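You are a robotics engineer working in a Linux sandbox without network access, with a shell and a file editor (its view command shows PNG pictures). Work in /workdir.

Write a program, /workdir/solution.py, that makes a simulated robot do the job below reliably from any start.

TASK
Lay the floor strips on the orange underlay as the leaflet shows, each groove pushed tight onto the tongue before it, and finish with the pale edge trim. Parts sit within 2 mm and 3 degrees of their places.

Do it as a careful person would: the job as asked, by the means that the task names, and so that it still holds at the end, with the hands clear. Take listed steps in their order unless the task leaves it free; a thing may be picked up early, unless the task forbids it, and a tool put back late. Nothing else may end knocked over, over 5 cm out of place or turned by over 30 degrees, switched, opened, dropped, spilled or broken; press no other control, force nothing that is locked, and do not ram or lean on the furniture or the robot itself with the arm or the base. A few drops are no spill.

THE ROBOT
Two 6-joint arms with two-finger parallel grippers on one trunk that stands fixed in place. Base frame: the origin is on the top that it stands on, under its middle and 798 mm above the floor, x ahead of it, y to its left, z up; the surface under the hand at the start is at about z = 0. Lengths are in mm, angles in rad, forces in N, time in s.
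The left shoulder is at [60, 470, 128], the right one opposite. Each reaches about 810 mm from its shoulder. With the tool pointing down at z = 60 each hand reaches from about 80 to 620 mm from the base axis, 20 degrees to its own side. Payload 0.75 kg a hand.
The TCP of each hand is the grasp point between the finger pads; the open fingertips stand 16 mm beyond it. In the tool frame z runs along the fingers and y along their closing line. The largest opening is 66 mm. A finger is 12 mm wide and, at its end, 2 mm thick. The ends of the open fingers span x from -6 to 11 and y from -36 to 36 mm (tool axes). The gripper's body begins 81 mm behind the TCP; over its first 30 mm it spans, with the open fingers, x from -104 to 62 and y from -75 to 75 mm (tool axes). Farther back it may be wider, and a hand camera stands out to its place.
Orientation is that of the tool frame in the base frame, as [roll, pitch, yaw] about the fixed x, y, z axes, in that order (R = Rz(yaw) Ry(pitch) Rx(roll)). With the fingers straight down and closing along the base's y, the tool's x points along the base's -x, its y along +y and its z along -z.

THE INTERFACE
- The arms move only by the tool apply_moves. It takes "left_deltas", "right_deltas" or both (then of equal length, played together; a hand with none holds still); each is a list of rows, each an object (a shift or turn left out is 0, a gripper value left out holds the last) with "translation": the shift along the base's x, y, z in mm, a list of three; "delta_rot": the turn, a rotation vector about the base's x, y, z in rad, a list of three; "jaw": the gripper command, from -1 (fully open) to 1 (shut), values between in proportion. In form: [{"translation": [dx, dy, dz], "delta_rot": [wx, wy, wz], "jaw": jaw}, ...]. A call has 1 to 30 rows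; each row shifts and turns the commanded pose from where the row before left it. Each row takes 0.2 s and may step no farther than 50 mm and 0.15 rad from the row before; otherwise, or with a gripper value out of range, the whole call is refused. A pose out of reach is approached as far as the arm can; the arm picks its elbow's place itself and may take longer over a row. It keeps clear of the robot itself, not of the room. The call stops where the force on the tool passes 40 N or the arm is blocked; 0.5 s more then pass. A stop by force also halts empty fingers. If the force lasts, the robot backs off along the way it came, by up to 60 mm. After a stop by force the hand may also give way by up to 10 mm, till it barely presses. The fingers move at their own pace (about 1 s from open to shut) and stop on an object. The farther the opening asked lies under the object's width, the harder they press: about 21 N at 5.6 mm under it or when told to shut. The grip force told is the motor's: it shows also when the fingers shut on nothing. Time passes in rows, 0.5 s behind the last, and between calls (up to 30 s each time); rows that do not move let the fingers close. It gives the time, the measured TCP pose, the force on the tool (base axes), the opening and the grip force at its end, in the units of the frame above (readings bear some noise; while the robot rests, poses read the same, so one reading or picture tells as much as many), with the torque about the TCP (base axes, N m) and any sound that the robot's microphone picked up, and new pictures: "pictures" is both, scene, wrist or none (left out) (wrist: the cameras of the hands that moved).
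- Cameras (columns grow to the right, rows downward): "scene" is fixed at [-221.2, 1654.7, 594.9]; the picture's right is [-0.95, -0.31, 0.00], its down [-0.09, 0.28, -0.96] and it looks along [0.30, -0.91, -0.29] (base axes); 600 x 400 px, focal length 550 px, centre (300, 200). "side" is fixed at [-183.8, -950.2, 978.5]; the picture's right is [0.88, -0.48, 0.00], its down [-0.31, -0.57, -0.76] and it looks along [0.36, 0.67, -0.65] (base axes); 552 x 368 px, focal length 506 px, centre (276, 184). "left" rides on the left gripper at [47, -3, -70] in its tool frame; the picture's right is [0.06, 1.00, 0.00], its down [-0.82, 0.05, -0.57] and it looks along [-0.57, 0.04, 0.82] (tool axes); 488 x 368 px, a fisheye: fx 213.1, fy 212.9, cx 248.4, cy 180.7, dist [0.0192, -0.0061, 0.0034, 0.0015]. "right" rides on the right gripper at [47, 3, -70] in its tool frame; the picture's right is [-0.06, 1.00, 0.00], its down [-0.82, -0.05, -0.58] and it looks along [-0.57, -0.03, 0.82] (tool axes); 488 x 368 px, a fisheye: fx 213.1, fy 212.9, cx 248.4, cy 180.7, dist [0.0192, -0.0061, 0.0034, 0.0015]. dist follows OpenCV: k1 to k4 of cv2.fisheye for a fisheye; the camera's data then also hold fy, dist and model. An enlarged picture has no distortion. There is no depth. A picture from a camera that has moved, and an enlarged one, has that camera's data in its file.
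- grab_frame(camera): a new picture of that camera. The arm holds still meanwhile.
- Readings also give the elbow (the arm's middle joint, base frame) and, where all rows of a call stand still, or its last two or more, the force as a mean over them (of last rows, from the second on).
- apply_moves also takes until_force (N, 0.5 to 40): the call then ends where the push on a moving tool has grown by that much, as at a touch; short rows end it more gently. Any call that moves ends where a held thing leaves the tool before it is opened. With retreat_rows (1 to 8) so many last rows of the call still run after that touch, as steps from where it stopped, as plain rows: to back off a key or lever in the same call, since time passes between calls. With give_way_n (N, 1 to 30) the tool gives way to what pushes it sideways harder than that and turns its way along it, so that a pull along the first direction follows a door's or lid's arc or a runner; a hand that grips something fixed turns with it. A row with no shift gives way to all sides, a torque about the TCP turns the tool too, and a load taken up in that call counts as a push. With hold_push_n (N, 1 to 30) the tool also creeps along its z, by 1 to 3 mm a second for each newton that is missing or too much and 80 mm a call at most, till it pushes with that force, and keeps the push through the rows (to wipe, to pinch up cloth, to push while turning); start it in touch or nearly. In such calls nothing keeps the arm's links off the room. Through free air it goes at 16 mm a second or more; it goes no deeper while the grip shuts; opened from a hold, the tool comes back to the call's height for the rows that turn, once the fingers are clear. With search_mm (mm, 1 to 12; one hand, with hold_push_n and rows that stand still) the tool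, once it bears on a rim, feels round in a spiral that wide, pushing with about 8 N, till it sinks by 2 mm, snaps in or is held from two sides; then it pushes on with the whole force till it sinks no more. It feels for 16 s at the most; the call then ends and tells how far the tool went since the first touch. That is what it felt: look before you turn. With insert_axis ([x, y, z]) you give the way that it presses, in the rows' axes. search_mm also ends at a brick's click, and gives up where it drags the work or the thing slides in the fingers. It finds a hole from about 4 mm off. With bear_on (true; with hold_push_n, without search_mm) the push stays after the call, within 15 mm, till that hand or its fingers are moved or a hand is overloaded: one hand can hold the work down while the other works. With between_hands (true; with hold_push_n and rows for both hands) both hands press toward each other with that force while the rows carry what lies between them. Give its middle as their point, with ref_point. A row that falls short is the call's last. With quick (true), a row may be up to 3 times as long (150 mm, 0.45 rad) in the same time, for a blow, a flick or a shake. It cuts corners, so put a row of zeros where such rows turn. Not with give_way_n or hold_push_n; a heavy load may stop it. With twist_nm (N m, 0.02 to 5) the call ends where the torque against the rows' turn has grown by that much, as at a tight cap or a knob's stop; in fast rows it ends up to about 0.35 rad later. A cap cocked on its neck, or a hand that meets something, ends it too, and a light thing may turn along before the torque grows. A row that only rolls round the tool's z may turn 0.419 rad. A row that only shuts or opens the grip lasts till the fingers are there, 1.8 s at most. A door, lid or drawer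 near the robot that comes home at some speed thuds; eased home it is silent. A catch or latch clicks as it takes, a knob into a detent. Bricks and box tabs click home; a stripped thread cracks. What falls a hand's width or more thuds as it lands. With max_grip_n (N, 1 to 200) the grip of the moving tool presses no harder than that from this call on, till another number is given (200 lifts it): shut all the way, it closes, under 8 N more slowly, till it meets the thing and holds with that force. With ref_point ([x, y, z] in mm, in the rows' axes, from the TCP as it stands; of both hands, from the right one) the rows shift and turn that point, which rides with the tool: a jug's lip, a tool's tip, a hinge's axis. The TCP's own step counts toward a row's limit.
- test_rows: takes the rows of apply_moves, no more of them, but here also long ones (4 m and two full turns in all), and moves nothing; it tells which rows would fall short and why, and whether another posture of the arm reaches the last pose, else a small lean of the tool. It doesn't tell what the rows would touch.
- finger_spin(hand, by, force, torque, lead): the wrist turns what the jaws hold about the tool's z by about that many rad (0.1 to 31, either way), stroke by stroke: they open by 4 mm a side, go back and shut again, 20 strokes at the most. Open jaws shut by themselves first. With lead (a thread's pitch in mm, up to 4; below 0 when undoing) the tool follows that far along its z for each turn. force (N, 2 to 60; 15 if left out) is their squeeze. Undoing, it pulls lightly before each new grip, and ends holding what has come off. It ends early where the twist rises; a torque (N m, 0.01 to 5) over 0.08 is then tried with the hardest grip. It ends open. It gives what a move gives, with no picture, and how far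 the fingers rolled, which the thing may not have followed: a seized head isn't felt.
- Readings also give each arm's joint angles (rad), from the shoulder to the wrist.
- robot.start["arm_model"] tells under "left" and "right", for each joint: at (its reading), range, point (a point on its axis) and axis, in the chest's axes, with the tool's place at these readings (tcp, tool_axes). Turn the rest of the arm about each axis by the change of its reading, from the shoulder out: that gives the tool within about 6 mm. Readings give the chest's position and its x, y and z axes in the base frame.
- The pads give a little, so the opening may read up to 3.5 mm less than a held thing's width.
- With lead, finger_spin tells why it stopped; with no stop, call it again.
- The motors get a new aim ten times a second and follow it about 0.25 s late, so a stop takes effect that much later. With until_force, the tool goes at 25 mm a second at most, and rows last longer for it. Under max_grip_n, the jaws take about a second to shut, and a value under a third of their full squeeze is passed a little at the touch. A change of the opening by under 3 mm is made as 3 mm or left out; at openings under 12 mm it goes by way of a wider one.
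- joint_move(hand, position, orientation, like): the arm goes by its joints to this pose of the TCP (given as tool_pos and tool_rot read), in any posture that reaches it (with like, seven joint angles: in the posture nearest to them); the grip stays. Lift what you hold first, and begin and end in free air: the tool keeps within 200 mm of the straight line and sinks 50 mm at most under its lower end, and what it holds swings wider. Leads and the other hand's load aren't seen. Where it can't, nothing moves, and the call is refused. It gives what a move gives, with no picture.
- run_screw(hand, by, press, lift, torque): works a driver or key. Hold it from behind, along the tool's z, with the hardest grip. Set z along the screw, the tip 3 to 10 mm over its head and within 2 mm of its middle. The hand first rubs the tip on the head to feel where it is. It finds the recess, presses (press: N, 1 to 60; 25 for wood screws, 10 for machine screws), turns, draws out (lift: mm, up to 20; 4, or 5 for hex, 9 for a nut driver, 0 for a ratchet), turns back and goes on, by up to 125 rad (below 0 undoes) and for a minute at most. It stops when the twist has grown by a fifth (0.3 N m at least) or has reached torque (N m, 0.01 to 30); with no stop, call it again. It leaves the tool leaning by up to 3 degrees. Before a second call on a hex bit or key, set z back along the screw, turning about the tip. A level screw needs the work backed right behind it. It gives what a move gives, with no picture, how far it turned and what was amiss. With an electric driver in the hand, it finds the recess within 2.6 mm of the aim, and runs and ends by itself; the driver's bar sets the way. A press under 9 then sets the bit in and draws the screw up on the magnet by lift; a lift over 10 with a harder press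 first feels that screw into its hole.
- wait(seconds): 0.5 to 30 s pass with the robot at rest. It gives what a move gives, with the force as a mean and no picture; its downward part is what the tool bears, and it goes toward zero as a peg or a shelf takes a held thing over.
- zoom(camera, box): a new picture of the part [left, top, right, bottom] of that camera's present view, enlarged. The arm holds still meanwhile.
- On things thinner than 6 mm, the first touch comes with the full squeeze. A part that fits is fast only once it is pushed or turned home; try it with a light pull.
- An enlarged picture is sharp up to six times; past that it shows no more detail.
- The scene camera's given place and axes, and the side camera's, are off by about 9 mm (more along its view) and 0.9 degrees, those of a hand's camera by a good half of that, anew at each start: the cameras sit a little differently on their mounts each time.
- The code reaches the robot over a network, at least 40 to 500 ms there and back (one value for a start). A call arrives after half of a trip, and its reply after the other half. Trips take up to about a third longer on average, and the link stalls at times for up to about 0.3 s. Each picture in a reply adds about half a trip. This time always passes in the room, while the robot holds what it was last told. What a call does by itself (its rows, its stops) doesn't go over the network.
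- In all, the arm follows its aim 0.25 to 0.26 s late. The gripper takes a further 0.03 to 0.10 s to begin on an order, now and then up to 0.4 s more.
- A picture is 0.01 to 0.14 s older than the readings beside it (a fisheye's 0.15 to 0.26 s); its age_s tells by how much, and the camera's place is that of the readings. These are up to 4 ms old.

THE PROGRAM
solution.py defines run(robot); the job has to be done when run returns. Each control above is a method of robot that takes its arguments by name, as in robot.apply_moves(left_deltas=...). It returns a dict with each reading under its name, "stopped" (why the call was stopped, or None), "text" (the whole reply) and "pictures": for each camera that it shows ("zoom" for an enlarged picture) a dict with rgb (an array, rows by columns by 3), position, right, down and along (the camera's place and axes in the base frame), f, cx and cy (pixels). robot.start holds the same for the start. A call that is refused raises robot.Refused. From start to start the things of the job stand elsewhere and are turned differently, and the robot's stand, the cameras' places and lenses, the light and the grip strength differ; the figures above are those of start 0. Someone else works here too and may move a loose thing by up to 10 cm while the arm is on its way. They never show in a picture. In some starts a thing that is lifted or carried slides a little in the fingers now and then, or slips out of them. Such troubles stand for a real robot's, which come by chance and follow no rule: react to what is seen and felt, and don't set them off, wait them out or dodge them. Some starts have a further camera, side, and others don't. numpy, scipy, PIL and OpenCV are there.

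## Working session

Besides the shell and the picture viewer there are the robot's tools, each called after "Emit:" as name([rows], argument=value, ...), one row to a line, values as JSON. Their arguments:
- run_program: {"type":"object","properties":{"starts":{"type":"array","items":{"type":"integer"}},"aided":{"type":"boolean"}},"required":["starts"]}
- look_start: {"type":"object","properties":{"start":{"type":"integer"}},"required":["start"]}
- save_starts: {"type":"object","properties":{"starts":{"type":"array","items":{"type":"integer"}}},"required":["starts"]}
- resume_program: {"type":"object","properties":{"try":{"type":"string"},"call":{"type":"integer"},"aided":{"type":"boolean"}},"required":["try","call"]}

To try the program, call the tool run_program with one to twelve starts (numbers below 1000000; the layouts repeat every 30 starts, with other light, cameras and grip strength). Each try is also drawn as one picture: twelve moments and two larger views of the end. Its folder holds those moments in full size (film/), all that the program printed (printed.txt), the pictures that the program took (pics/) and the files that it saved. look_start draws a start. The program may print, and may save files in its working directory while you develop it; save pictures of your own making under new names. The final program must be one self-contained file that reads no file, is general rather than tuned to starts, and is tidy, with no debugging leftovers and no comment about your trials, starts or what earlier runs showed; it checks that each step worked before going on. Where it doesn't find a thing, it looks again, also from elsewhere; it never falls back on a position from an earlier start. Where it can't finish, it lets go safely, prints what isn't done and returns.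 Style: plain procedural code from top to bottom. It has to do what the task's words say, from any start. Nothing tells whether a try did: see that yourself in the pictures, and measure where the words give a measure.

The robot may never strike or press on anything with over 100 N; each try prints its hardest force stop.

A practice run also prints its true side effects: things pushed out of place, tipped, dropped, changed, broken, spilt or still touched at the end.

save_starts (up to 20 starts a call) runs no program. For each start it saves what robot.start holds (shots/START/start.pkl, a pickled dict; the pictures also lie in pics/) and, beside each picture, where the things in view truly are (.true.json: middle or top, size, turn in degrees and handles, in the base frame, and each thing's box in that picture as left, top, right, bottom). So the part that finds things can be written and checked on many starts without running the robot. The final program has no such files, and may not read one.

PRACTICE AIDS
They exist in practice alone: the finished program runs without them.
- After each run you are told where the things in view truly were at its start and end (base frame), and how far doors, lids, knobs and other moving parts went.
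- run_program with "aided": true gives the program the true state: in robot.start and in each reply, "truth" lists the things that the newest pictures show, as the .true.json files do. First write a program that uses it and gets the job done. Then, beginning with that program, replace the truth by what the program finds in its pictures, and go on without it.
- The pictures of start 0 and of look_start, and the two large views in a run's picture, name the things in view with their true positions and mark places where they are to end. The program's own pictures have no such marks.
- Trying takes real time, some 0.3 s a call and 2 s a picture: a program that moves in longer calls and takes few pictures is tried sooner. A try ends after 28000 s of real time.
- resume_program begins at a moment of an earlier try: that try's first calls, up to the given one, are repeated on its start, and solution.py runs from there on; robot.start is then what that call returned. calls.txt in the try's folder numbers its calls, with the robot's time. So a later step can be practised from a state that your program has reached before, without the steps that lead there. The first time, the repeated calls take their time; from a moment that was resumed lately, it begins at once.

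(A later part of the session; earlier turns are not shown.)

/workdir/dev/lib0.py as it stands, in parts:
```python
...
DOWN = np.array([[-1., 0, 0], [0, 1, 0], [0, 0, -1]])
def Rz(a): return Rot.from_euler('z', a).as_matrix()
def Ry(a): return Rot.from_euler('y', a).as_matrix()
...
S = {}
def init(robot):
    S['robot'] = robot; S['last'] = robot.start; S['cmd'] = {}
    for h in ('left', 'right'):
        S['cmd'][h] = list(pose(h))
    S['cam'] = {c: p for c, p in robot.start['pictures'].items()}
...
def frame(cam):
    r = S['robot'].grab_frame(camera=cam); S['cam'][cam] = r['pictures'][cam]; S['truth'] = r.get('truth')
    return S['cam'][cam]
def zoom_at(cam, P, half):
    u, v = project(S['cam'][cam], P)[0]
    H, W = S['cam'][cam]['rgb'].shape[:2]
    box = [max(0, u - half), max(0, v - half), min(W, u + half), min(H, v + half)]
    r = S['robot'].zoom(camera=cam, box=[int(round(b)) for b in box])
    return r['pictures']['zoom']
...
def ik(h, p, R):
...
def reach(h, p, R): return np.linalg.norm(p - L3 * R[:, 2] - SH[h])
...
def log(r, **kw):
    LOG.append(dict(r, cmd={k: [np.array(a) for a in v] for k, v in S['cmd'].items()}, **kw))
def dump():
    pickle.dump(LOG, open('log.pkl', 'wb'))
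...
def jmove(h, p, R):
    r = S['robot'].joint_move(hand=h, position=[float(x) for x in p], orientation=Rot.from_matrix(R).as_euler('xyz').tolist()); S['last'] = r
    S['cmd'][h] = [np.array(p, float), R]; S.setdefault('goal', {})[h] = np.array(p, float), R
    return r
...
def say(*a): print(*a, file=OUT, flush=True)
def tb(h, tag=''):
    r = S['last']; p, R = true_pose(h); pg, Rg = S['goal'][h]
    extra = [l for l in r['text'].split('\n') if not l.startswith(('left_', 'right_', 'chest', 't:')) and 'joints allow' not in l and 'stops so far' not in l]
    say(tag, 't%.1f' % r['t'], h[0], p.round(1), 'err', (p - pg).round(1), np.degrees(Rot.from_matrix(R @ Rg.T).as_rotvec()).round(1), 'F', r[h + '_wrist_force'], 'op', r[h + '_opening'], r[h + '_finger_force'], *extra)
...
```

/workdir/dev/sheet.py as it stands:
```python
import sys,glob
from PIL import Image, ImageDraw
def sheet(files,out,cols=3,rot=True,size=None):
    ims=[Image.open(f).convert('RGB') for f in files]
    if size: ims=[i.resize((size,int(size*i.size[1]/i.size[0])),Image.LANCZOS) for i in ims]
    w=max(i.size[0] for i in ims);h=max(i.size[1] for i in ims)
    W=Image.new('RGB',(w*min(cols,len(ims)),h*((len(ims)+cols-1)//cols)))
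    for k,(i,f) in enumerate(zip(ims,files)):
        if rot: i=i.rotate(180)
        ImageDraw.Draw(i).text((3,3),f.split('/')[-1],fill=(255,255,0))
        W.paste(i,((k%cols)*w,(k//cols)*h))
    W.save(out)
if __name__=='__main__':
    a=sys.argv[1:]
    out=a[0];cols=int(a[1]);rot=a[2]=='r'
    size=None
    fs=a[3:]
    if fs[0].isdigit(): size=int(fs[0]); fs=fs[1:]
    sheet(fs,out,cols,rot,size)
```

View /workdir/v1.png

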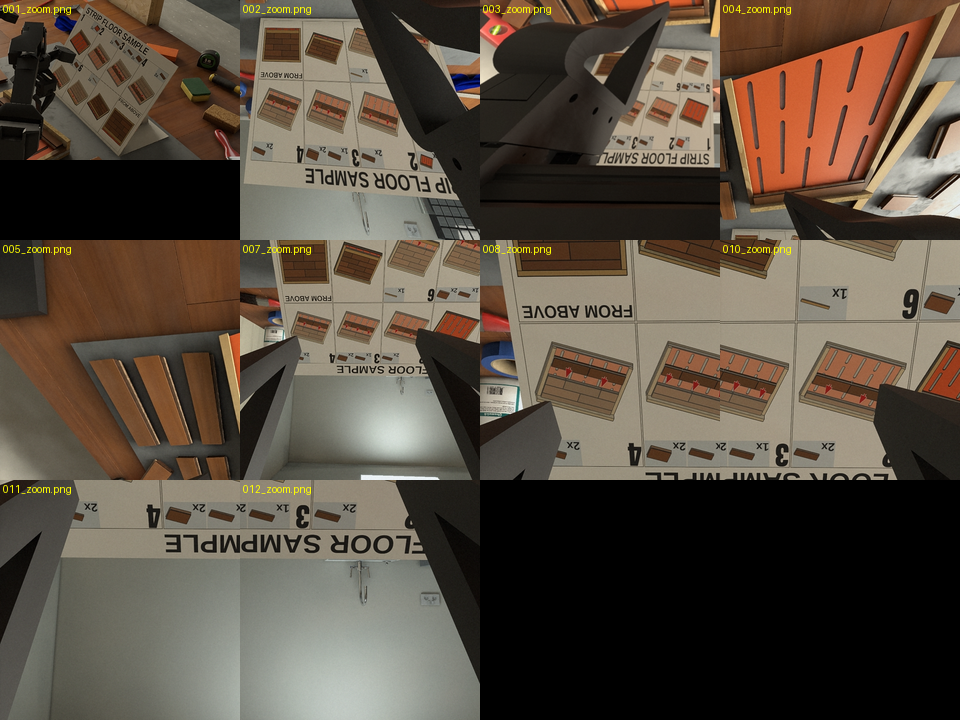

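```bash
cd /workdir && cat > dev/e8.py <<'EOF'
def lean_to(h, p, yaw, lean=0.0):
    best = None
    for l in sorted(np.arange(-.45, .46, .05), key=lambda a: abs(a - lean)):
        R = Rz(yaw) @ Ry(l) @ DOWN; q = ik(h, np.array(p, float), R)
        if q is not None and reach(h, np.array(p, float), R) < 585 and abs(q[5]) < 2.95 and q[4] < 2.1: return R
def shot(h, p, yaw, lean, tag, **kw):
    R = lean_to(h, p, yaw, lean)
    if R is None: say('skip', h, p, yaw); return
    try: jmove(h, p, R)
    except S['robot'].Refused as e: say('refused', h, p, str(e)[:100]); return
    r = S['robot'].apply_moves(**{h + '_deltas': [{}]}, pictures='wrist'); S['last'] = r
    r.setdefault('pictures', {})
    if h not in r['pictures']: r['pictures'][h] = frame(h)
    log(r, hand=h, tag=tag, **kw); tb(h, tag)
    return r
def run(robot):
    init(robot); log(robot.start, hand=None, tag='start')
    T = robot.start['truth']; b = np.array([t for t in T if 'bay' in t['name']][0]['centre'], float) * [1, 1, 0]
    jmove('left', [280, 380, 220], DOWN)
    for h, s in (('right', -1), ('left', 1)):
        for d, yaw, lean in (([-30, 50, 190], 0, 0), ([-70, 40, 130], -.5, -.1), ([30, 60, 150], -1.8, -.1), ([-10, 110, 110], -1.3, -.3), ([-20, 10, 130], 1.3, .3), ([50, 70, 160], -2.7, 0)):
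            shot(h, b + np.array(d) * [1, s, 1], yaw * s, lean, 'bay')
        if h == 'right':
            R = Ry(-1.0) @ DOWN
            jmove(h, [440, b[1] - 60, 220], R); r = robot.apply_moves(right_deltas=[{}, {}]); frame(h)
            t = [t for t in T if 'leaf' in t['name']][0]
            zoom_at(h, t['centre'], 130)
        for x in (240, 360, 480): shot(h, [x, b[1] * .5 + s * 340, 200], 0, 0, 'survey')
        P = [t for t in T if ('strip' in t['name'] or 'trim' in t['name']) and (t['centre'][1] - b[1]) * s > 0]
        P.sort(key=lambda t: -('trim' in t['name']) * 99 - t['tilt'] - (t['centre'][2] < 12) * 20 - t['centre'][0] / 1000)
        for k, t in enumerate(P[:4]):
            p = np.array(t['centre'], float) + [0, 0, 85]
            yaws = [np.radians(t['yaw'] + 90), np.radians(t['yaw'] - 90)]
            yaws.sort(key=lambda a: np.cos(a) * (1 if p[0] > 470 else (-1) ** k))
            for yaw in yaws:
                if shot(h, p, yaw, 0, 'close', target=t): break
        jmove(h, [280, s * 380, 220], DOWN)
    dump()
EOF
cat dev/lib0.py dev/e8.py > solution.py
```

```text
(no output)
```

Emit:
run_program(starts=[1,4,5,7,8,9,15,18,21,23,27,49], aided=true)

```text
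start 1: the program ran to its end; ended at 90 s after 59 calls; force stops 0; side effects: none; picture: runs/014_start1/film.png
truly, at the start (base frame, mm): sample bay middle [396.0, -2.0, 36.0], turned 179.0 degrees; long floor strip middle [290.0, -193.0, 17.0], turned -92.0 degrees; long floor strip middle [290.0, -273.0, 17.0], turned -89.0 degrees; short floor strip middle [389.0, 369.0, 17.0], turned -34.0 degrees; long floor strip middle [294.0, -406.0, 17.0], turned -157.0 degrees; short floor strip middle [284.0, 295.0, 17.0], turned 96.0 degrees; long floor strip middle [460.0, -193.0, 17.0], turned -89.0 degrees; long floor strip middle [478.0, -284.0, 17.0], turned -92.0 degrees; short floor strip middle [362.0, 476.0, 13.0], turned -8.0 degrees; long floor strip middle [465.0, -396.0, 17.0], turned 69.0 degrees; short floor strip middle [515.0, 324.0, 17.0], turned -173.0 degrees; pale edge trim middle [428.0, 188.0, 17.0], turned -90.0 degrees; grey work board middle [495.0, 20.0, 5.0], turned -90.0 degrees; leaflet middle [684.0, 20.0, 142.0], turned -90.0 degrees
truly, at the end (base frame, mm): sample bay middle [396.0, -2.0, 36.0], turned 179.0 degrees; long floor strip middle [290.0, -193.0, 17.0], turned -92.0 degrees; long floor strip middle [290.0, -273.0, 17.0], turned -89.0 degrees; short floor strip middle [389.0, 369.0, 17.0], turned -34.0 degrees; long floor strip middle [294.0, -406.0, 17.0], turned -157.0 degrees; short floor strip middle [284.0, 295.0, 17.0], turned 96.0 degrees; long floor strip middle [460.0, -193.0, 17.0], turned -89.0 degrees; long floor strip middle [478.0, -284.0, 17.0], turned -92.0 degrees; short floor strip middle [362.0, 476.0, 13.0], turned -8.0 degrees; long floor strip middle [465.0, -396.0,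 17.0], turned 69.0 degrees; short floor strip middle [515.0, 324.0, 17.0], turned -173.0 degrees; pale edge trim middle [428.0, 188.0, 17.0], turned -90.0 degrees

start 4: the program ran to its end; ended at 86 s after 59 calls; force stops 0; side effects: none; picture: runs/014_start4/film.png
truly, at the start (base frame, mm): sample bay middle [375.0, -10.0, 36.0], turned -5.0 degrees; long floor strip middle [290.0, -243.0, 17.0], turned -92.0 degrees; long floor strip middle [290.0, -323.0, 17.0], turned -89.0 degrees; short floor strip middle [295.0, 257.0, 17.0], turned -92.0 degrees; long floor strip middle [292.0, -463.0, 16.0], turned 171.0 degrees; short floor strip middle [478.0, 392.0, 17.0], turned -27.0 degrees; long floor strip middle [460.0, -243.0, 17.0], turned -89.0 degrees; long floor strip middle [460.0, -323.0, 17.0], turned -92.0 degrees; short floor strip middle [493.0, 243.0, 17.0], turned 58.0 degrees; long floor strip middle [485.0, -470.0, 15.0], turned 47.0 degrees; short floor strip middle [371.0, 434.0, 9.0], turned 116.0 degrees; pale edge trim middle [365.0, 175.0, 17.0], turned -90.0 degrees; grey work board middle [495.0, -30.0, 5.0], turned -90.0 degrees; leaflet middle [684.0, -30.0, 142.0], turned -90.0 degrees
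truly, at the end (base frame, mm): sample bay middle [375.0, -10.0, 36.0], turned -5.0 degrees; long floor strip middle [290.0, -243.0, 17.0], turned -92.0 degrees; long floor strip middle [290.0, -323.0, 17.0], turned -89.0 degrees; short floor strip middle [295.0, 257.0, 17.0], turned -92.0 degrees; long floor strip middle [292.0, -463.0, 16.0], turned 171.0 degrees; short floor strip middle [478.0, 392.0, 17.0], turned -27.0 degrees; long floor strip middle [460.0, -243.0, 17.0], turned -89.0 degrees; long floor strip middle [460.0, -323.0, 17.0], turned -92.0 degrees; short floor strip middle [493.0, 243.0, 17.0], turned 58.0 degrees; long floor strip middle [485.0, -470.0, 15.0], turned 47.0 degrees; short floor strip middle [371.0, 434.0, 9.0], turned 116.0 degrees; pale edge trim middle [365.0, 175.0, 17.0], turned -90.0 degrees

start 5: the program ran to its end; ended at 83 s after 59 calls; force stops 0; side effects: none; picture: runs/014_start5/film.png
truly, at the start (base frame, mm): sample bay middle [312.0, 46.0, 36.0], turned -83.0 degrees; long floor strip middle [290.0, -243.0, 17.0], turned -92.0 degrees; long floor strip middle [290.0, -323.0, 17.0], turned -89.0 degrees; short floor strip middle [319.0, 287.0, 17.0], turned -88.0 degrees; long floor strip middle [285.0, -462.0, 16.0], turned 147.0 degrees; short floor strip middle [335.0, 414.0, 14.0], turned 106.0 degrees; long floor strip middle [511.0, -203.0, 17.0], turned -9.0 degrees; long floor strip middle [460.0, -323.0, 17.0], turned -92.0 degrees; short floor strip middle [405.0, 257.0, 17.0], turned -89.0 degrees; long floor strip middle [486.0, -425.0, 17.0], turned 100.0 degrees; short floor strip middle [405.0, 337.0, 17.0], turned -89.0 degrees; pale edge trim middle [503.0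, 280.0, 17.0], turned 5.0 degrees; grey work board middle [495.0, -30.0, 5.0], turned -90.0 degrees; leaflet middle [684.0, -30.0, 142.0], turned -90.0 degrees
truly, at the end (base frame, mm): sample bay middle [312.0, 46.0, 36.0], turned -83.0 degrees; long floor strip middle [290.0, -243.0, 17.0], turned -92.0 degrees; long floor strip middle [290.0, -323.0, 17.0], turned -89.0 degrees; short floor strip middle [319.0, 287.0, 17.0], turned -88.0 degrees; long floor strip middle [285.0, -462.0, 16.0], turned 147.0 degrees; short floor strip middle [335.0, 414.0, 14.0], turned 106.0 degrees; long floor strip middle [511.0, -203.0, 17.0], turned -9.0 degrees; long floor strip middle [460.0, -323.0, 17.0], turned -92.0 degrees; short floor strip middle [405.0, 257.0, 17.0], turned -89.0 degrees; long floor strip middle [486.0, -425.0, 17.0], turned 100.0 degrees; short floor strip middle [405.0, 337.0, 17.0], turned -89.0 degrees; pale edge trim middle [503.0, 280.0, 17.0], turned 5.0 degrees

start 7: the program ran to its end; ended at 89 s after 59 calls; force stops 0; side effects: none; picture: runs/014_start7/film.png
truly, at the start (base frame, mm): sample bay middle [350.0, -30.0, 36.0], turned -90.0 degrees; long floor strip middle [290.0, -243.0, 17.0], turned -92.0 degrees; long floor strip middle [290.0, -323.0, 17.0], turned -89.0 degrees; short floor strip middle [284.0, 429.0, 13.0], turned -142.0 degrees; long floor strip middle [330.0, -454.0, 17.0], turned 1.0 degrees; short floor strip middle [293.0, 312.0, 17.0], turned -95.0 degrees; long floor strip middle [460.0, -243.0, 17.0], turned -89.0 degrees; long floor strip middle [460.0, -323.0, 17.0], turned -92.0 degrees; short floor strip middle [431.0, 469.0, 8.0], turned -48.0 degrees; long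 floor strip middle [455.0, -447.0, 17.0], turned -155.0 degrees; short floor strip middle [470.0, 263.0, 17.0], turned 167.0 degrees; pale edge trim middle [281.0, 226.0, 17.0], turned 83.0 degrees; grey work board middle [495.0, -30.0, 5.0], turned -90.0 degrees; leaflet middle [684.0, -30.0, 142.0], turned -90.0 degrees
truly, at the end (base frame, mm): sample bay middle [350.0, -30.0, 36.0], turned -90.0 degrees; long floor strip middle [290.0, -243.0, 17.0], turned -92.0 degrees; long floor strip middle [290.0, -323.0, 17.0], turned -89.0 degrees; short floor strip middle [284.0, 429.0, 13.0], turned -142.0 degrees; long floor strip middle [330.0, -454.0, 17.0], turned 1.0 degrees; short floor strip middle [293.0, 312.0, 17.0], turned -95.0 degrees; long floor strip middle [460.0, -243.0, 17.0], turned -89.0 degrees; long floor strip middle [460.0, -323.0, 17.0], turned -92.0 degrees; short floor strip middle [431.0, 469.0, 8.0], turned -48.0 degrees; long floor strip middle [455.0, -447.0, 17.0], turned -155.0 degrees; short floor strip middle [470.0, 263.0, 17.0], turned 167.0 degrees; pale edge trim middle [281.0, 226.0, 17.0], turned 83.0 degrees

start 8: the program ran to its end; ended at 103 s after 59 calls; force stops 0; side effects: none; picture: runs/014_start8/film.png
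truly, at the start (base frame, mm): sample bay middle [285.0, -24.0, 36.0], turned -5.0 degrees; long floor strip middle [290.0, -243.0, 17.0], turned -92.0 degrees; long floor strip middle [290.0, -323.0, 17.0], turned -89.0 degrees; short floor strip middle [295.0, 257.0, 17.0], turned -92.0 degrees; long floor strip middle [286.0, -454.0, 17.0], turned 152.0 degrees; short floor strip middle [337.0, 416.0, 13.0], turned -100.0 degrees; long floor strip middle [460.0, -243.0, 17.0], turned -89.0 degrees; long floor strip middle [460.0, -323.0, 17.0], turned -92.0 degrees; short floor strip middle [436.0, 252.0, 17.0], turned 176.0 degrees; long floor strip middle [516.0, -456.0, 17.0], turned -138.0 degrees; short floor strip middle [519.0, 245.0, 17.0], turned -136.0 degrees; pale edge trim middle [365.0, 175.0, 17.0], turned -90.0 degrees; grey work board middle [495.0, -30.0, 5.0], turned -90.0 degrees; leaflet middle [684.0, -30.0, 142.0], turned -90.0 degrees
truly, at the end (base frame, mm): sample bay middle [285.0, -24.0, 36.0], turned -5.0 degrees; long floor strip middle [290.0, -243.0, 17.0], turned -92.0 degrees; long floor strip middle [290.0, -323.0, 17.0], turned -89.0 degrees; short floor strip middle [295.0, 257.0, 17.0], turned -92.0 degrees; long floor strip middle [286.0, -454.0, 17.0], turned 152.0 degrees; short floor strip middle [337.0, 416.0, 13.0], turned -100.0 degrees; long floor strip middle [460.0, -243.0, 17.0], turned -89.0 degrees; long floor strip middle [460.0, -323.0, 17.0], turned -92.0 degrees; short floor strip middle [436.0, 252.0, 17.0], turned 176.0 degrees; long floor strip middle [516.0, -456.0, 17.0], turned -138.0 degrees; short floor strip middle [519.0, 245.0, 17.0], turned -136.0 degrees; pale edge trim middle [365.0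, 175.0, 17.0], turned -90.0 degrees

start 9: the program ran to its end; ended at 93 s after 59 calls; force stops 0; side effects: none; picture: runs/014_start9/film.png
truly, at the start (base frame, mm): sample bay middle [293.0, -58.0, 36.0], turned -179.0 degrees; long floor strip middle [290.0, -243.0, 17.0], turned -92.0 degrees; long floor strip middle [290.0, -323.0, 17.0], turned -89.0 degrees; short floor strip middle [496.0, 256.0, 17.0], turned 41.0 degrees; long floor strip middle [290.0, -403.0, 17.0], turned -89.0 degrees; short floor strip middle [424.0, 397.0, 17.0], turned 24.0 degrees; long floor strip middle [460.0, -243.0, 17.0], turned -89.0 degrees; long floor strip middle [558.0, -354.0, 17.0], turned 99.0 degrees; short floor strip middle [325.0, 421.0, 13.0], turned 79.0 degrees; long floor strip middle [453.0, -462.0, 16.0], turned -113.0 degrees; short floor strip middle [395.0, 264.0, 17.0], turned -137.0 degrees; pale edge trim middle [365.0, 175.0, 17.0], turned -90.0 degrees; grey work board middle [495.0, -30.0, 5.0], turned -90.0 degrees; leaflet middle [684.0, -30.0, 142.0], turned -90.0 degrees
truly, at the end (base frame, mm): sample bay middle [293.0, -58.0, 36.0], turned -179.0 degrees; long floor strip middle [290.0, -243.0, 17.0], turned -92.0 degrees; long floor strip middle [290.0, -323.0, 17.0], turned -89.0 degrees; short floor strip middle [496.0, 256.0, 17.0], turned 41.0 degrees; long floor strip middle [290.0, -403.0, 17.0], turned -89.0 degrees; short floor strip middle [424.0, 397.0, 17.0], turned 24.0 degrees; long floor strip middle [460.0, -243.0, 17.0], turned -89.0 degrees; long floor strip middle [558.0, -354.0, 17.0], turned 99.0 degrees; short floor strip middle [325.0, 421.0, 13.0], turned 79.0 degrees;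 long floor strip middle [453.0, -462.0, 16.0], turned -113.0 degrees; short floor strip middle [395.0, 264.0, 17.0], turned -137.0 degrees; pale edge trim middle [365.0, 175.0, 17.0], turned -90.0 degrees

start 15: the program ran to its end; ended at 82 s after 51 calls; force stops 0; side effects: none; picture: runs/014_start15/film.png
truly, at the start (base frame, mm): sample bay middle [350.0, -130.0, 36.0], turned -90.0 degrees; long floor strip middle [290.0, -343.0, 17.0], turned -92.0 degrees; long floor strip middle [290.0, -423.0, 17.0], turned -89.0 degrees; short floor strip middle [316.0, 327.0, 13.0], turned 9.0 degrees; long floor strip middle [284.0, -571.0, 15.0], turned 27.0 degrees; short floor strip middle [310.0, 215.0, 17.0], turned -145.0 degrees; long floor strip middle [460.0, -343.0, 17.0], turned -89.0 degrees; long floor strip middle [460.0, -423.0, 17.0], turned -92.0 degrees; short floor strip middle [509.0, 161.0, 17.0], turned -41.0 degrees; long floor strip middle [491.0, -528.0, 17.0], turned -72.0 degrees; short floor strip middle [490.0, 269.0, 17.0], turned -9.0 degrees; pale edge trim middle [325.0, 86.0, 17.0], turned -92.0 degrees; grey work board middle [495.0, -130.0, 5.0], turned -90.0 degrees; leaflet middle [684.0, -130.0, 142.0], turned -90.0 degrees
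truly, at the end (base frame, mm): sample bay middle [350.0, -130.0, 36.0], turned -90.0 degrees; long floor strip middle [290.0, -343.0, 17.0], turned -92.0 degrees; long floor strip middle [290.0, -423.0, 17.0], turned -89.0 degrees; short floor strip middle [316.0, 327.0, 13.0], turned 9.0 degrees; long floor strip middle [284.0, -571.0, 15.0], turned 27.0 degrees; short floor strip middle [310.0, 215.0, 17.0], turned -145.0 degrees; long floor strip middle [460.0, -343.0, 17.0], turned -89.0 degrees; long floor strip middle [460.0, -423.0, 17.0], turned -92.0 degrees; short floor strip middle [509.0, 161.0, 17.0], turned -41.0 degrees; long floor strip middle [491.0, -528.0, 17.0], turned -72.0 degrees; short floor strip middle [490.0, 269.0, 17.0], turned -9.0 degrees; pale edge trim middle [325.0, 86.0, 17.0], turned -92.0 degrees; grey work board middle [495.0, -130.0, 5.0], turned -90.0 degrees

start 18: the program ran to its end; ended at 80 s after 55 calls; force stops 0; side effects: none; picture: runs/014_start18/film.png
truly, at the start (base frame, mm): sample bay middle [350.0, -80.0, 36.0], turned -90.0 degrees; long floor strip middle [290.0, -293.0, 17.0], turned -92.0 degrees; long floor strip middle [290.0, -373.0, 17.0], turned -89.0 degrees; short floor strip middle [390.0, 131.0, 17.0], turned -116.0 degrees; long floor strip middle [296.0, -522.0, 15.0], turned 53.0 degrees; short floor strip middle [296.0, 257.0, 17.0], turned 38.0 degrees; long floor strip middle [460.0, -293.0, 17.0], turned -89.0 degrees; long floor strip middle [460.0, -373.0, 17.0], turned -92.0 degrees; short floor strip middle [394.0, 245.0, 17.0], turned -140.0 degrees; long floor strip middle [509.0, -457.0, 17.0], turned -104.0 degrees; short floor strip middle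 [514.0, 131.0, 17.0], turned -42.0 degrees; pale edge trim middle [479.0, 352.0, 16.0], turned -176.0 degrees; grey work board middle [495.0, -80.0, 5.0], turned -90.0 degrees; leaflet middle [684.0, -80.0, 142.0], turned -90.0 degrees
truly, at the end (base frame, mm): sample bay middle [350.0, -80.0, 36.0], turned -90.0 degrees; long floor strip middle [290.0, -293.0, 17.0], turned -92.0 degrees; long floor strip middle [290.0, -373.0, 17.0], turned -89.0 degrees; short floor strip middle [390.0, 131.0, 17.0], turned -116.0 degrees; long floor strip middle [296.0, -522.0, 15.0], turned 53.0 degrees; short floor strip middle [296.0, 257.0, 17.0], turned 38.0 degrees; long floor strip middle [460.0, -293.0, 17.0], turned -89.0 degrees; long floor strip middle [460.0, -373.0, 17.0], turned -92.0 degrees; short floor strip middle [394.0, 245.0, 17.0], turned -140.0 degrees; long floor strip middle [509.0, -457.0, 17.0], turned -104.0 degrees; short floor strip middle [514.0, 131.0, 17.0], turned -42.0 degrees; pale edge trim middle [479.0, 352.0, 16.0], turned -176.0 degrees; grey work board middle [495.0, -80.0, 5.0], turned -90.0 degrees

start 21: the program ran to its end; ended at 96 s after 59 calls; force stops 0; side effects: none; picture: runs/014_start21/film.png
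truly, at the start (base frame, mm): sample bay middle [350.0, -30.0, 36.0], turned -90.0 degrees; long floor strip middle [290.0, -243.0, 17.0], turned -92.0 degrees; long floor strip middle [290.0, -323.0, 17.0], turned -89.0 degrees; short floor strip middle [507.0, 265.0, 17.0], turned -128.0 degrees; long floor strip middle [291.0, -466.0, 16.0], turned -18.0 degrees; short floor strip middle [300.0, 421.0, 13.0], turned -6.0 degrees; long floor strip middle [460.0, -243.0, 17.0], turned -89.0 degrees; long floor strip middle [460.0, -323.0, 17.0], turned -92.0 degrees; short floor strip middle [547.0, 138.0, 17.0], turned -174.0 degrees; long floor strip middle [524.0, -445.0, 17.0], turned -144.0 degrees; short floor strip middle [482.0, 391.0, 17.0], turned -118.0 degrees; pale edge trim middle [402.0, 396.0, 17.0], turned 4.0 degrees; grey work board middle [495.0, -30.0, 5.0], turned -90.0 degrees; leaflet middle [684.0, -30.0, 142.0], turned -90.0 degrees
truly, at the end (base frame, mm): sample bay middle [350.0, -30.0, 36.0], turned -90.0 degrees; long floor strip middle [290.0, -243.0, 17.0], turned -92.0 degrees; long floor strip middle [290.0, -323.0, 17.0], turned -89.0 degrees; short floor strip middle [507.0, 265.0, 17.0], turned -128.0 degrees; long floor strip middle [291.0, -466.0, 16.0], turned -18.0 degrees; short floor strip middle [300.0, 421.0, 13.0], turned -6.0 degrees; long floor strip middle [460.0, -243.0, 17.0], turned -89.0 degrees; long floor strip middle [460.0, -323.0, 17.0], turned -92.0 degrees; short floor strip middle [547.0, 138.0, 17.0], turned -174.0 degrees; long floor strip middle [524.0, -445.0, 17.0], turned -144.0 degrees; short floor strip middle [482.0, 391.0, 17.0], turned -118.0 degrees; pale edge trim middle [402.0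, 396.0, 17.0], turned 4.0 degrees

start 23: the program ran to its end; ended at 111 s after 59 calls; force stops 0; side effects: none; picture: runs/014_start23/film.png
truly, at the start (base frame, mm): sample bay middle [376.0, -21.0, 36.0], turned -171.0 degrees; long floor strip middle [290.0, -243.0, 17.0], turned -92.0 degrees; long floor strip middle [290.0, -323.0, 17.0], turned -89.0 degrees; short floor strip middle [295.0, 257.0, 17.0], turned -92.0 degrees; long floor strip middle [298.0, -455.0, 17.0], turned 73.0 degrees; short floor strip middle [309.0, 408.0, 15.0], turned -171.0 degrees; long floor strip middle [460.0, -243.0, 17.0], turned -89.0 degrees; long floor strip middle [460.0, -323.0, 17.0], turned -92.0 degrees; short floor strip middle [422.0, 303.0, 17.0], turned -180.0 degrees; long floor strip middle [531.0, -437.0, 17.0], turned 128.0 degrees; short floor strip middle [431.0, 429.0, 13.0], turned -154.0 degrees; pale edge trim middle [365.0, 175.0, 17.0], turned -90.0 degrees; grey work board middle [495.0, -30.0, 5.0], turned -90.0 degrees; leaflet middle [684.0, -30.0, 142.0], turned -90.0 degrees
truly, at the end (base frame, mm): sample bay middle [376.0, -21.0, 36.0], turned -171.0 degrees; long floor strip middle [290.0, -243.0, 17.0], turned -92.0 degrees; long floor strip middle [290.0, -323.0, 17.0], turned -89.0 degrees; short floor strip middle [295.0, 257.0, 17.0], turned -92.0 degrees; long floor strip middle [298.0, -455.0, 17.0], turned 73.0 degrees; short floor strip middle [309.0, 408.0, 15.0], turned -171.0 degrees; long floor strip middle [460.0, -243.0, 17.0], turned -89.0 degrees; long floor strip middle [460.0, -323.0, 17.0], turned -92.0 degrees; short floor strip middle [422.0, 303.0, 17.0], turned -180.0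 degrees; long floor strip middle [531.0, -437.0, 17.0], turned 128.0 degrees; short floor strip middle [431.0, 429.0, 13.0], turned -154.0 degrees; pale edge trim middle [365.0, 175.0, 17.0], turned -90.0 degrees

start 27: the program ran to its end; ended at 84 s after 59 calls; force stops 0; side effects: none; picture: runs/014_start27/film.png
truly, at the start (base frame, mm): sample bay middle [306.0, -29.0, 36.0], turned 165.0 degrees; long floor strip middle [290.0, -243.0, 17.0], turned -92.0 degrees; long floor strip middle [290.0, -323.0, 17.0], turned -89.0 degrees; short floor strip middle [288.0, 289.0, 17.0], turned -116.0 degrees; long floor strip middle [267.0, -455.0, 17.0], turned 36.0 degrees; short floor strip middle [456.0, 352.0, 17.0], turned -108.0 degrees; long floor strip middle [460.0, -243.0, 17.0], turned -89.0 degrees; long floor strip middle [460.0, -323.0, 17.0], turned -92.0 degrees; short floor strip middle [393.0, 259.0, 17.0], turned 133.0 degrees; long floor strip middle [556.0, -432.0, 17.0], turned -179.0 degrees; short floor strip middle [351.0, 411.0, 14.0], turned -75.0 degrees; pale edge trim middle [365.0, 175.0, 17.0], turned -90.0 degrees; grey work board middle [495.0, -30.0, 5.0], turned -90.0 degrees; leaflet middle [684.0, -30.0, 142.0], turned -90.0 degrees
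truly, at the end (base frame, mm): sample bay middle [306.0, -29.0, 36.0], turned 165.0 degrees; long floor strip middle [290.0, -243.0, 17.0], turned -92.0 degrees; long floor strip middle [290.0, -323.0, 17.0], turned -89.0 degrees; short floor strip middle [288.0, 289.0, 17.0], turned -116.0 degrees; long floor strip middle [267.0, -455.0, 17.0], turned 36.0 degrees; short floor strip middle [456.0, 352.0, 17.0], turned -108.0 degrees; long floor strip middle [460.0, -243.0, 17.0], turned -89.0 degrees; long floor strip middle [460.0, -323.0, 17.0], turned -92.0 degrees; short floor strip middle [393.0, 259.0, 17.0], turned 133.0 degrees; long floor strip middle [556.0, -432.0, 17.0], turned -179.0 degrees; short floor strip middle [351.0, 411.0, 14.0], turned -75.0 degrees; pale edge trim middle [365.0, 175.0, 17.0], turned -90.0 degrees

start 49: the program ran to its end; ended at 86 s after 57 calls; force stops 0; side effects: none; picture: runs/014_start49/film.png
truly, at the start (base frame, mm): sample bay middle [350.0, -80.0, 36.0], turned -90.0 degrees; long floor strip middle [290.0, -293.0, 17.0], turned -92.0 degrees; long floor strip middle [290.0, -373.0, 17.0], turned -89.0 degrees; short floor strip middle [309.0, 377.0, 10.0], turned 101.0 degrees; long floor strip middle [315.0, -482.0, 17.0], turned -65.0 degrees; short floor strip middle [369.0, 204.0, 17.0], turned 100.0 degrees; long floor strip middle [460.0, -293.0, 17.0], turned -89.0 degrees; long floor strip middle [460.0, -373.0, 17.0], turned -92.0 degrees; short floor strip middle [515.0, 241.0, 17.0], turned 75.0 degrees; long floor strip middle [445.0, -494.0, 17.0], turned -11.0 degrees; short floor strip middle [412.0, 433.0, 8.0], turned -94.0 degrees; pale edge trim middle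 [365.0, 125.0, 17.0], turned -90.0 degrees; grey work board middle [495.0, -80.0, 5.0], turned -90.0 degrees; leaflet middle [684.0, -80.0, 142.0], turned -90.0 degrees
truly, at the end (base frame, mm): sample bay middle [350.0, -80.0, 36.0], turned -90.0 degrees; long floor strip middle [290.0, -293.0, 17.0], turned -92.0 degrees; long floor strip middle [290.0, -373.0, 17.0], turned -89.0 degrees; short floor strip middle [309.0, 377.0, 10.0], turned 101.0 degrees; long floor strip middle [315.0, -482.0, 17.0], turned -65.0 degrees; short floor strip middle [369.0, 204.0, 17.0], turned 100.0 degrees; long floor strip middle [460.0, -293.0, 17.0], turned -89.0 degrees; long floor strip middle [460.0, -373.0, 17.0], turned -92.0 degrees; short floor strip middle [515.0, 241.0, 17.0], turned 75.0 degrees; long floor strip middle [445.0, -494.0, 17.0], turned -11.0 degrees; short floor strip middle [412.0, 433.0, 8.0], turned -94.0 degrees; pale edge trim middle [365.0, 125.0, 17.0], turned -90.0 degrees; grey work board middle [495.0, -80.0, 5.0], turned -90.0 degrees
```

```bash
cd /workdir && python3 dev/sheet.py v1.png 4 r 380 runs/014_start*/pics/*_zoom.png; grep -c . runs/014_start*/out.txt; grep -h -E "skip|refused" runs/014_start*/out.txt
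```

```text
runs/014_start1/out.txt:26
runs/014_start15/out.txt:26
runs/014_start18/out.txt:27
runs/014_start21/out.txt:26
runs/014_start23/out.txt:26
runs/014_start27/out.txt:27
runs/014_start4/out.txt:27
runs/014_start49/out.txt:27
runs/014_start5/out.txt:27
runs/014_start7/out.txt:26
runs/014_start8/out.txt:26
runs/014_start9/out.txt:27
skip left [320. -80. 190.] 0
skip left [380. -70. 150.] -1.8
skip left [ 330. -120.  130.] 1.3
skip left [400. -60. 160.] -2.7
skip left [400. -10. 160.] -2.7
skip left [514. 131. 102.] -2.303834612632515
skip left [514. 131. 102.] 0.8377580409572782
skip left [456. 352. 102.] -3.4557519189487724
skip left [493. 243. 102.] 2.5830872929516078
skip left [400. -10. 160.] -2.7
skip left [412. 433.  93.] -3.2114058236695664
skip right [ 486. -425.  102.] 3.3161255787892263
skip right [ 558. -354.  102.] 3.2986722862692828
```

View /workdir/v1.png

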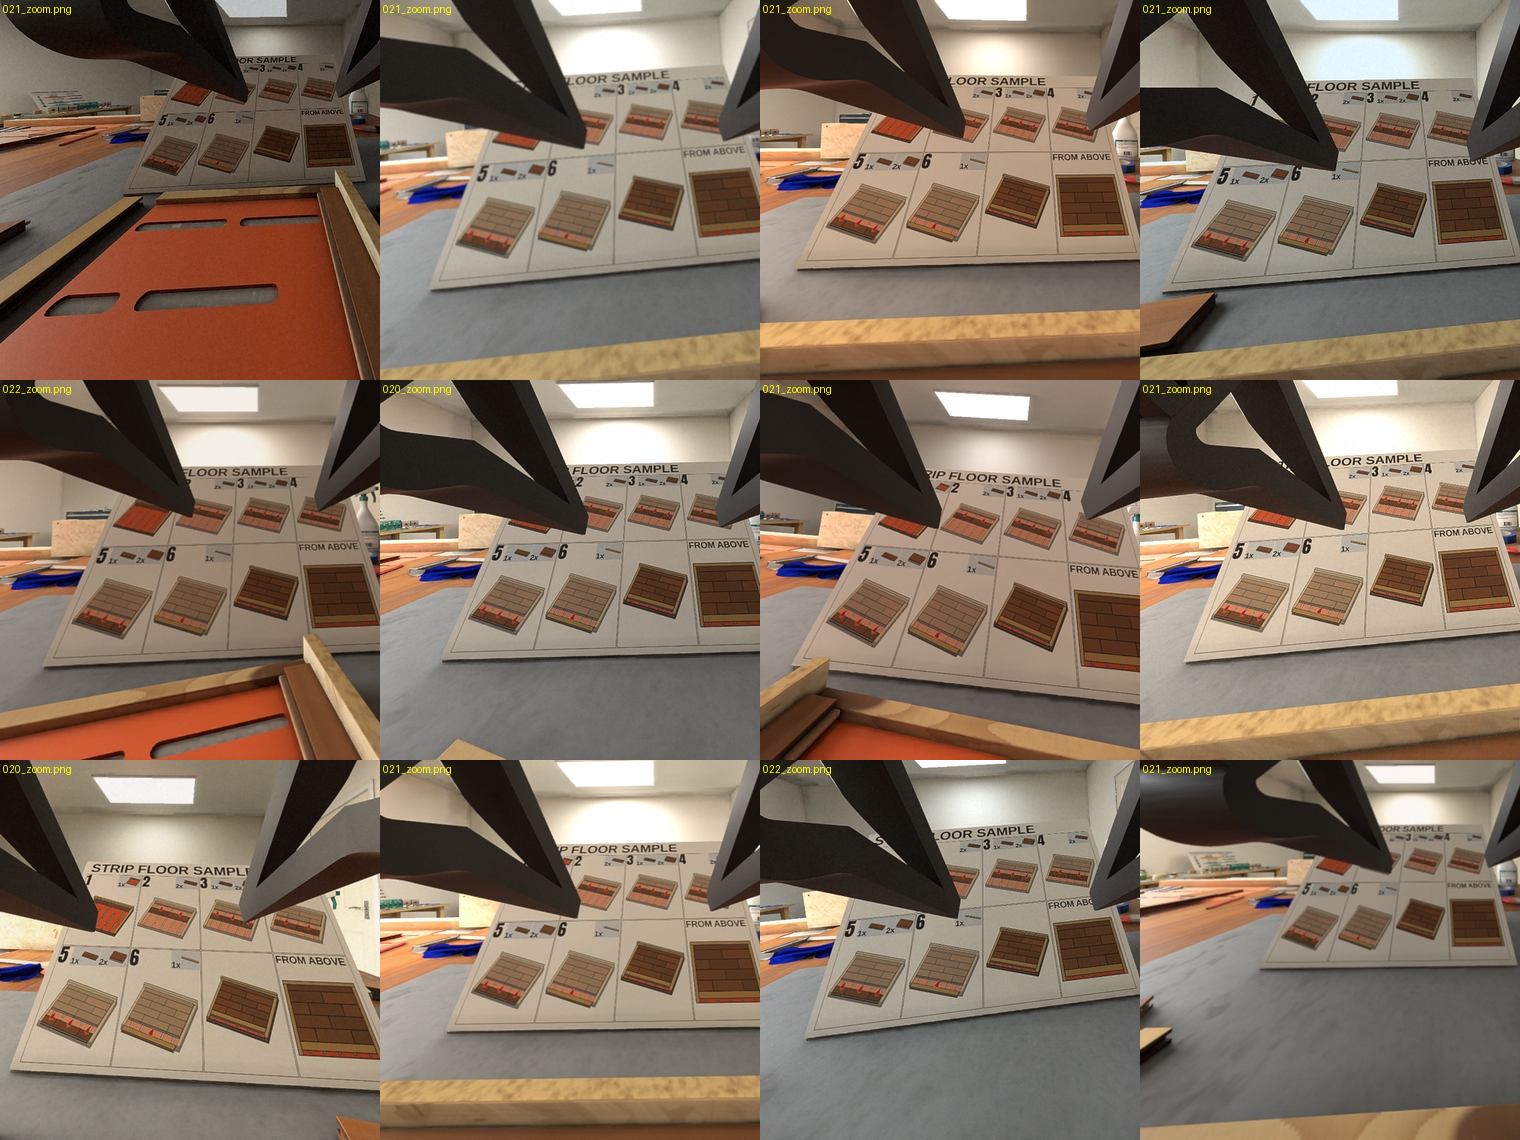

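```bash
cd /workdir && cat > dev/data.py <<'EOF'
import pickle,glob,numpy as np,cv2
STARTS=[1,4,5,7,8,9,15,18,21,23,27,49]
def load(s): return pickle.load(open(f'/workdir/runs/014_start{s}/log.pkl','rb'))
def grid(ims,cols,out='/workdir/v1.png'):
    h=max(i.shape[0] for i in ims);w=max(i.shape[1] for i in ims)
    W=np.zeros((h*((len(ims)+cols-1)//cols),w*cols,3),np.uint8)
    for k,i in enumerate(ims): W[k//cols*h:k//cols*h+i.shape[0],k%cols*w:k%cols*w+i.shape[1]]=i
    cv2.imwrite(out,W[:,:,::-1])
EOF
python3 - <<'EOF'
import sys; sys.path.insert(0,'dev')
from data import *
ims=[]
for s in (1,7,18,49):
    L=load(s)
    sv=[r for r in L if r['tag']=='survey']
    for r in (sv[1],sv[3],sv[4]): ims.append(r['pictures'][r['hand']]['rgb'][:300])
grid(ims,3)
print(r['pictures'][r['hand']].keys())
EOF
```

```text
dict_keys(['position', 'right', 'down', 'along', 'f', 'cx', 'cy', 'fy', 'dist', 'model', 'age_s', 'rgb'])
```

View /workdir/v1.png

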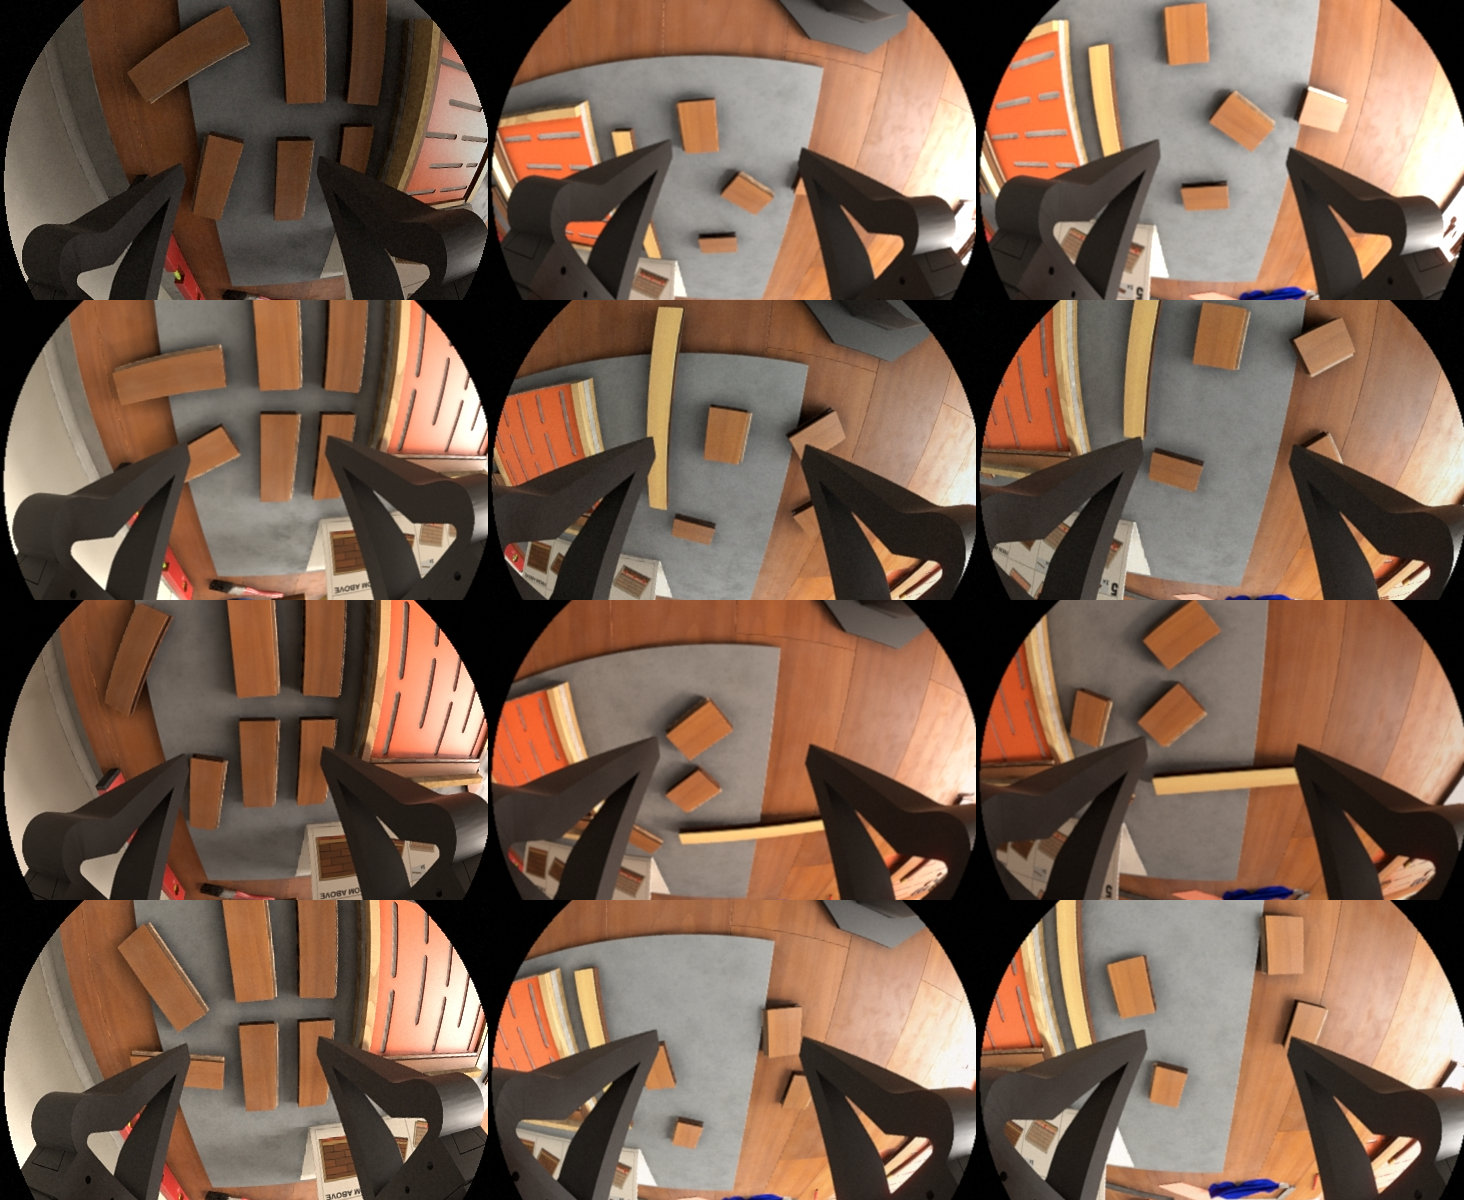

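```bash
cd /workdir && python3 - <<'EOF'
import sys; sys.path.insert(0,'dev')
from data import *
ims=[]
for s in (1,7,18,49,4):
    L=load(s)
    sv=[r for r in L if r['tag']=='close']
    for r in (sv[0],sv[1],sv[4],sv[5],sv[6]):
        im=r['pictures'][r['hand']]['rgb'][:280,94:394].copy();t=r['target']
        cv2.putText(im,'%d %s t%d z%d'%(s,t['name'][:5],t['tilt'],t['centre'][2]),(3,275),0,.5,(255,255,0));ims.append(im)
grid(ims,5)
EOF
```

```text
(no output)
```

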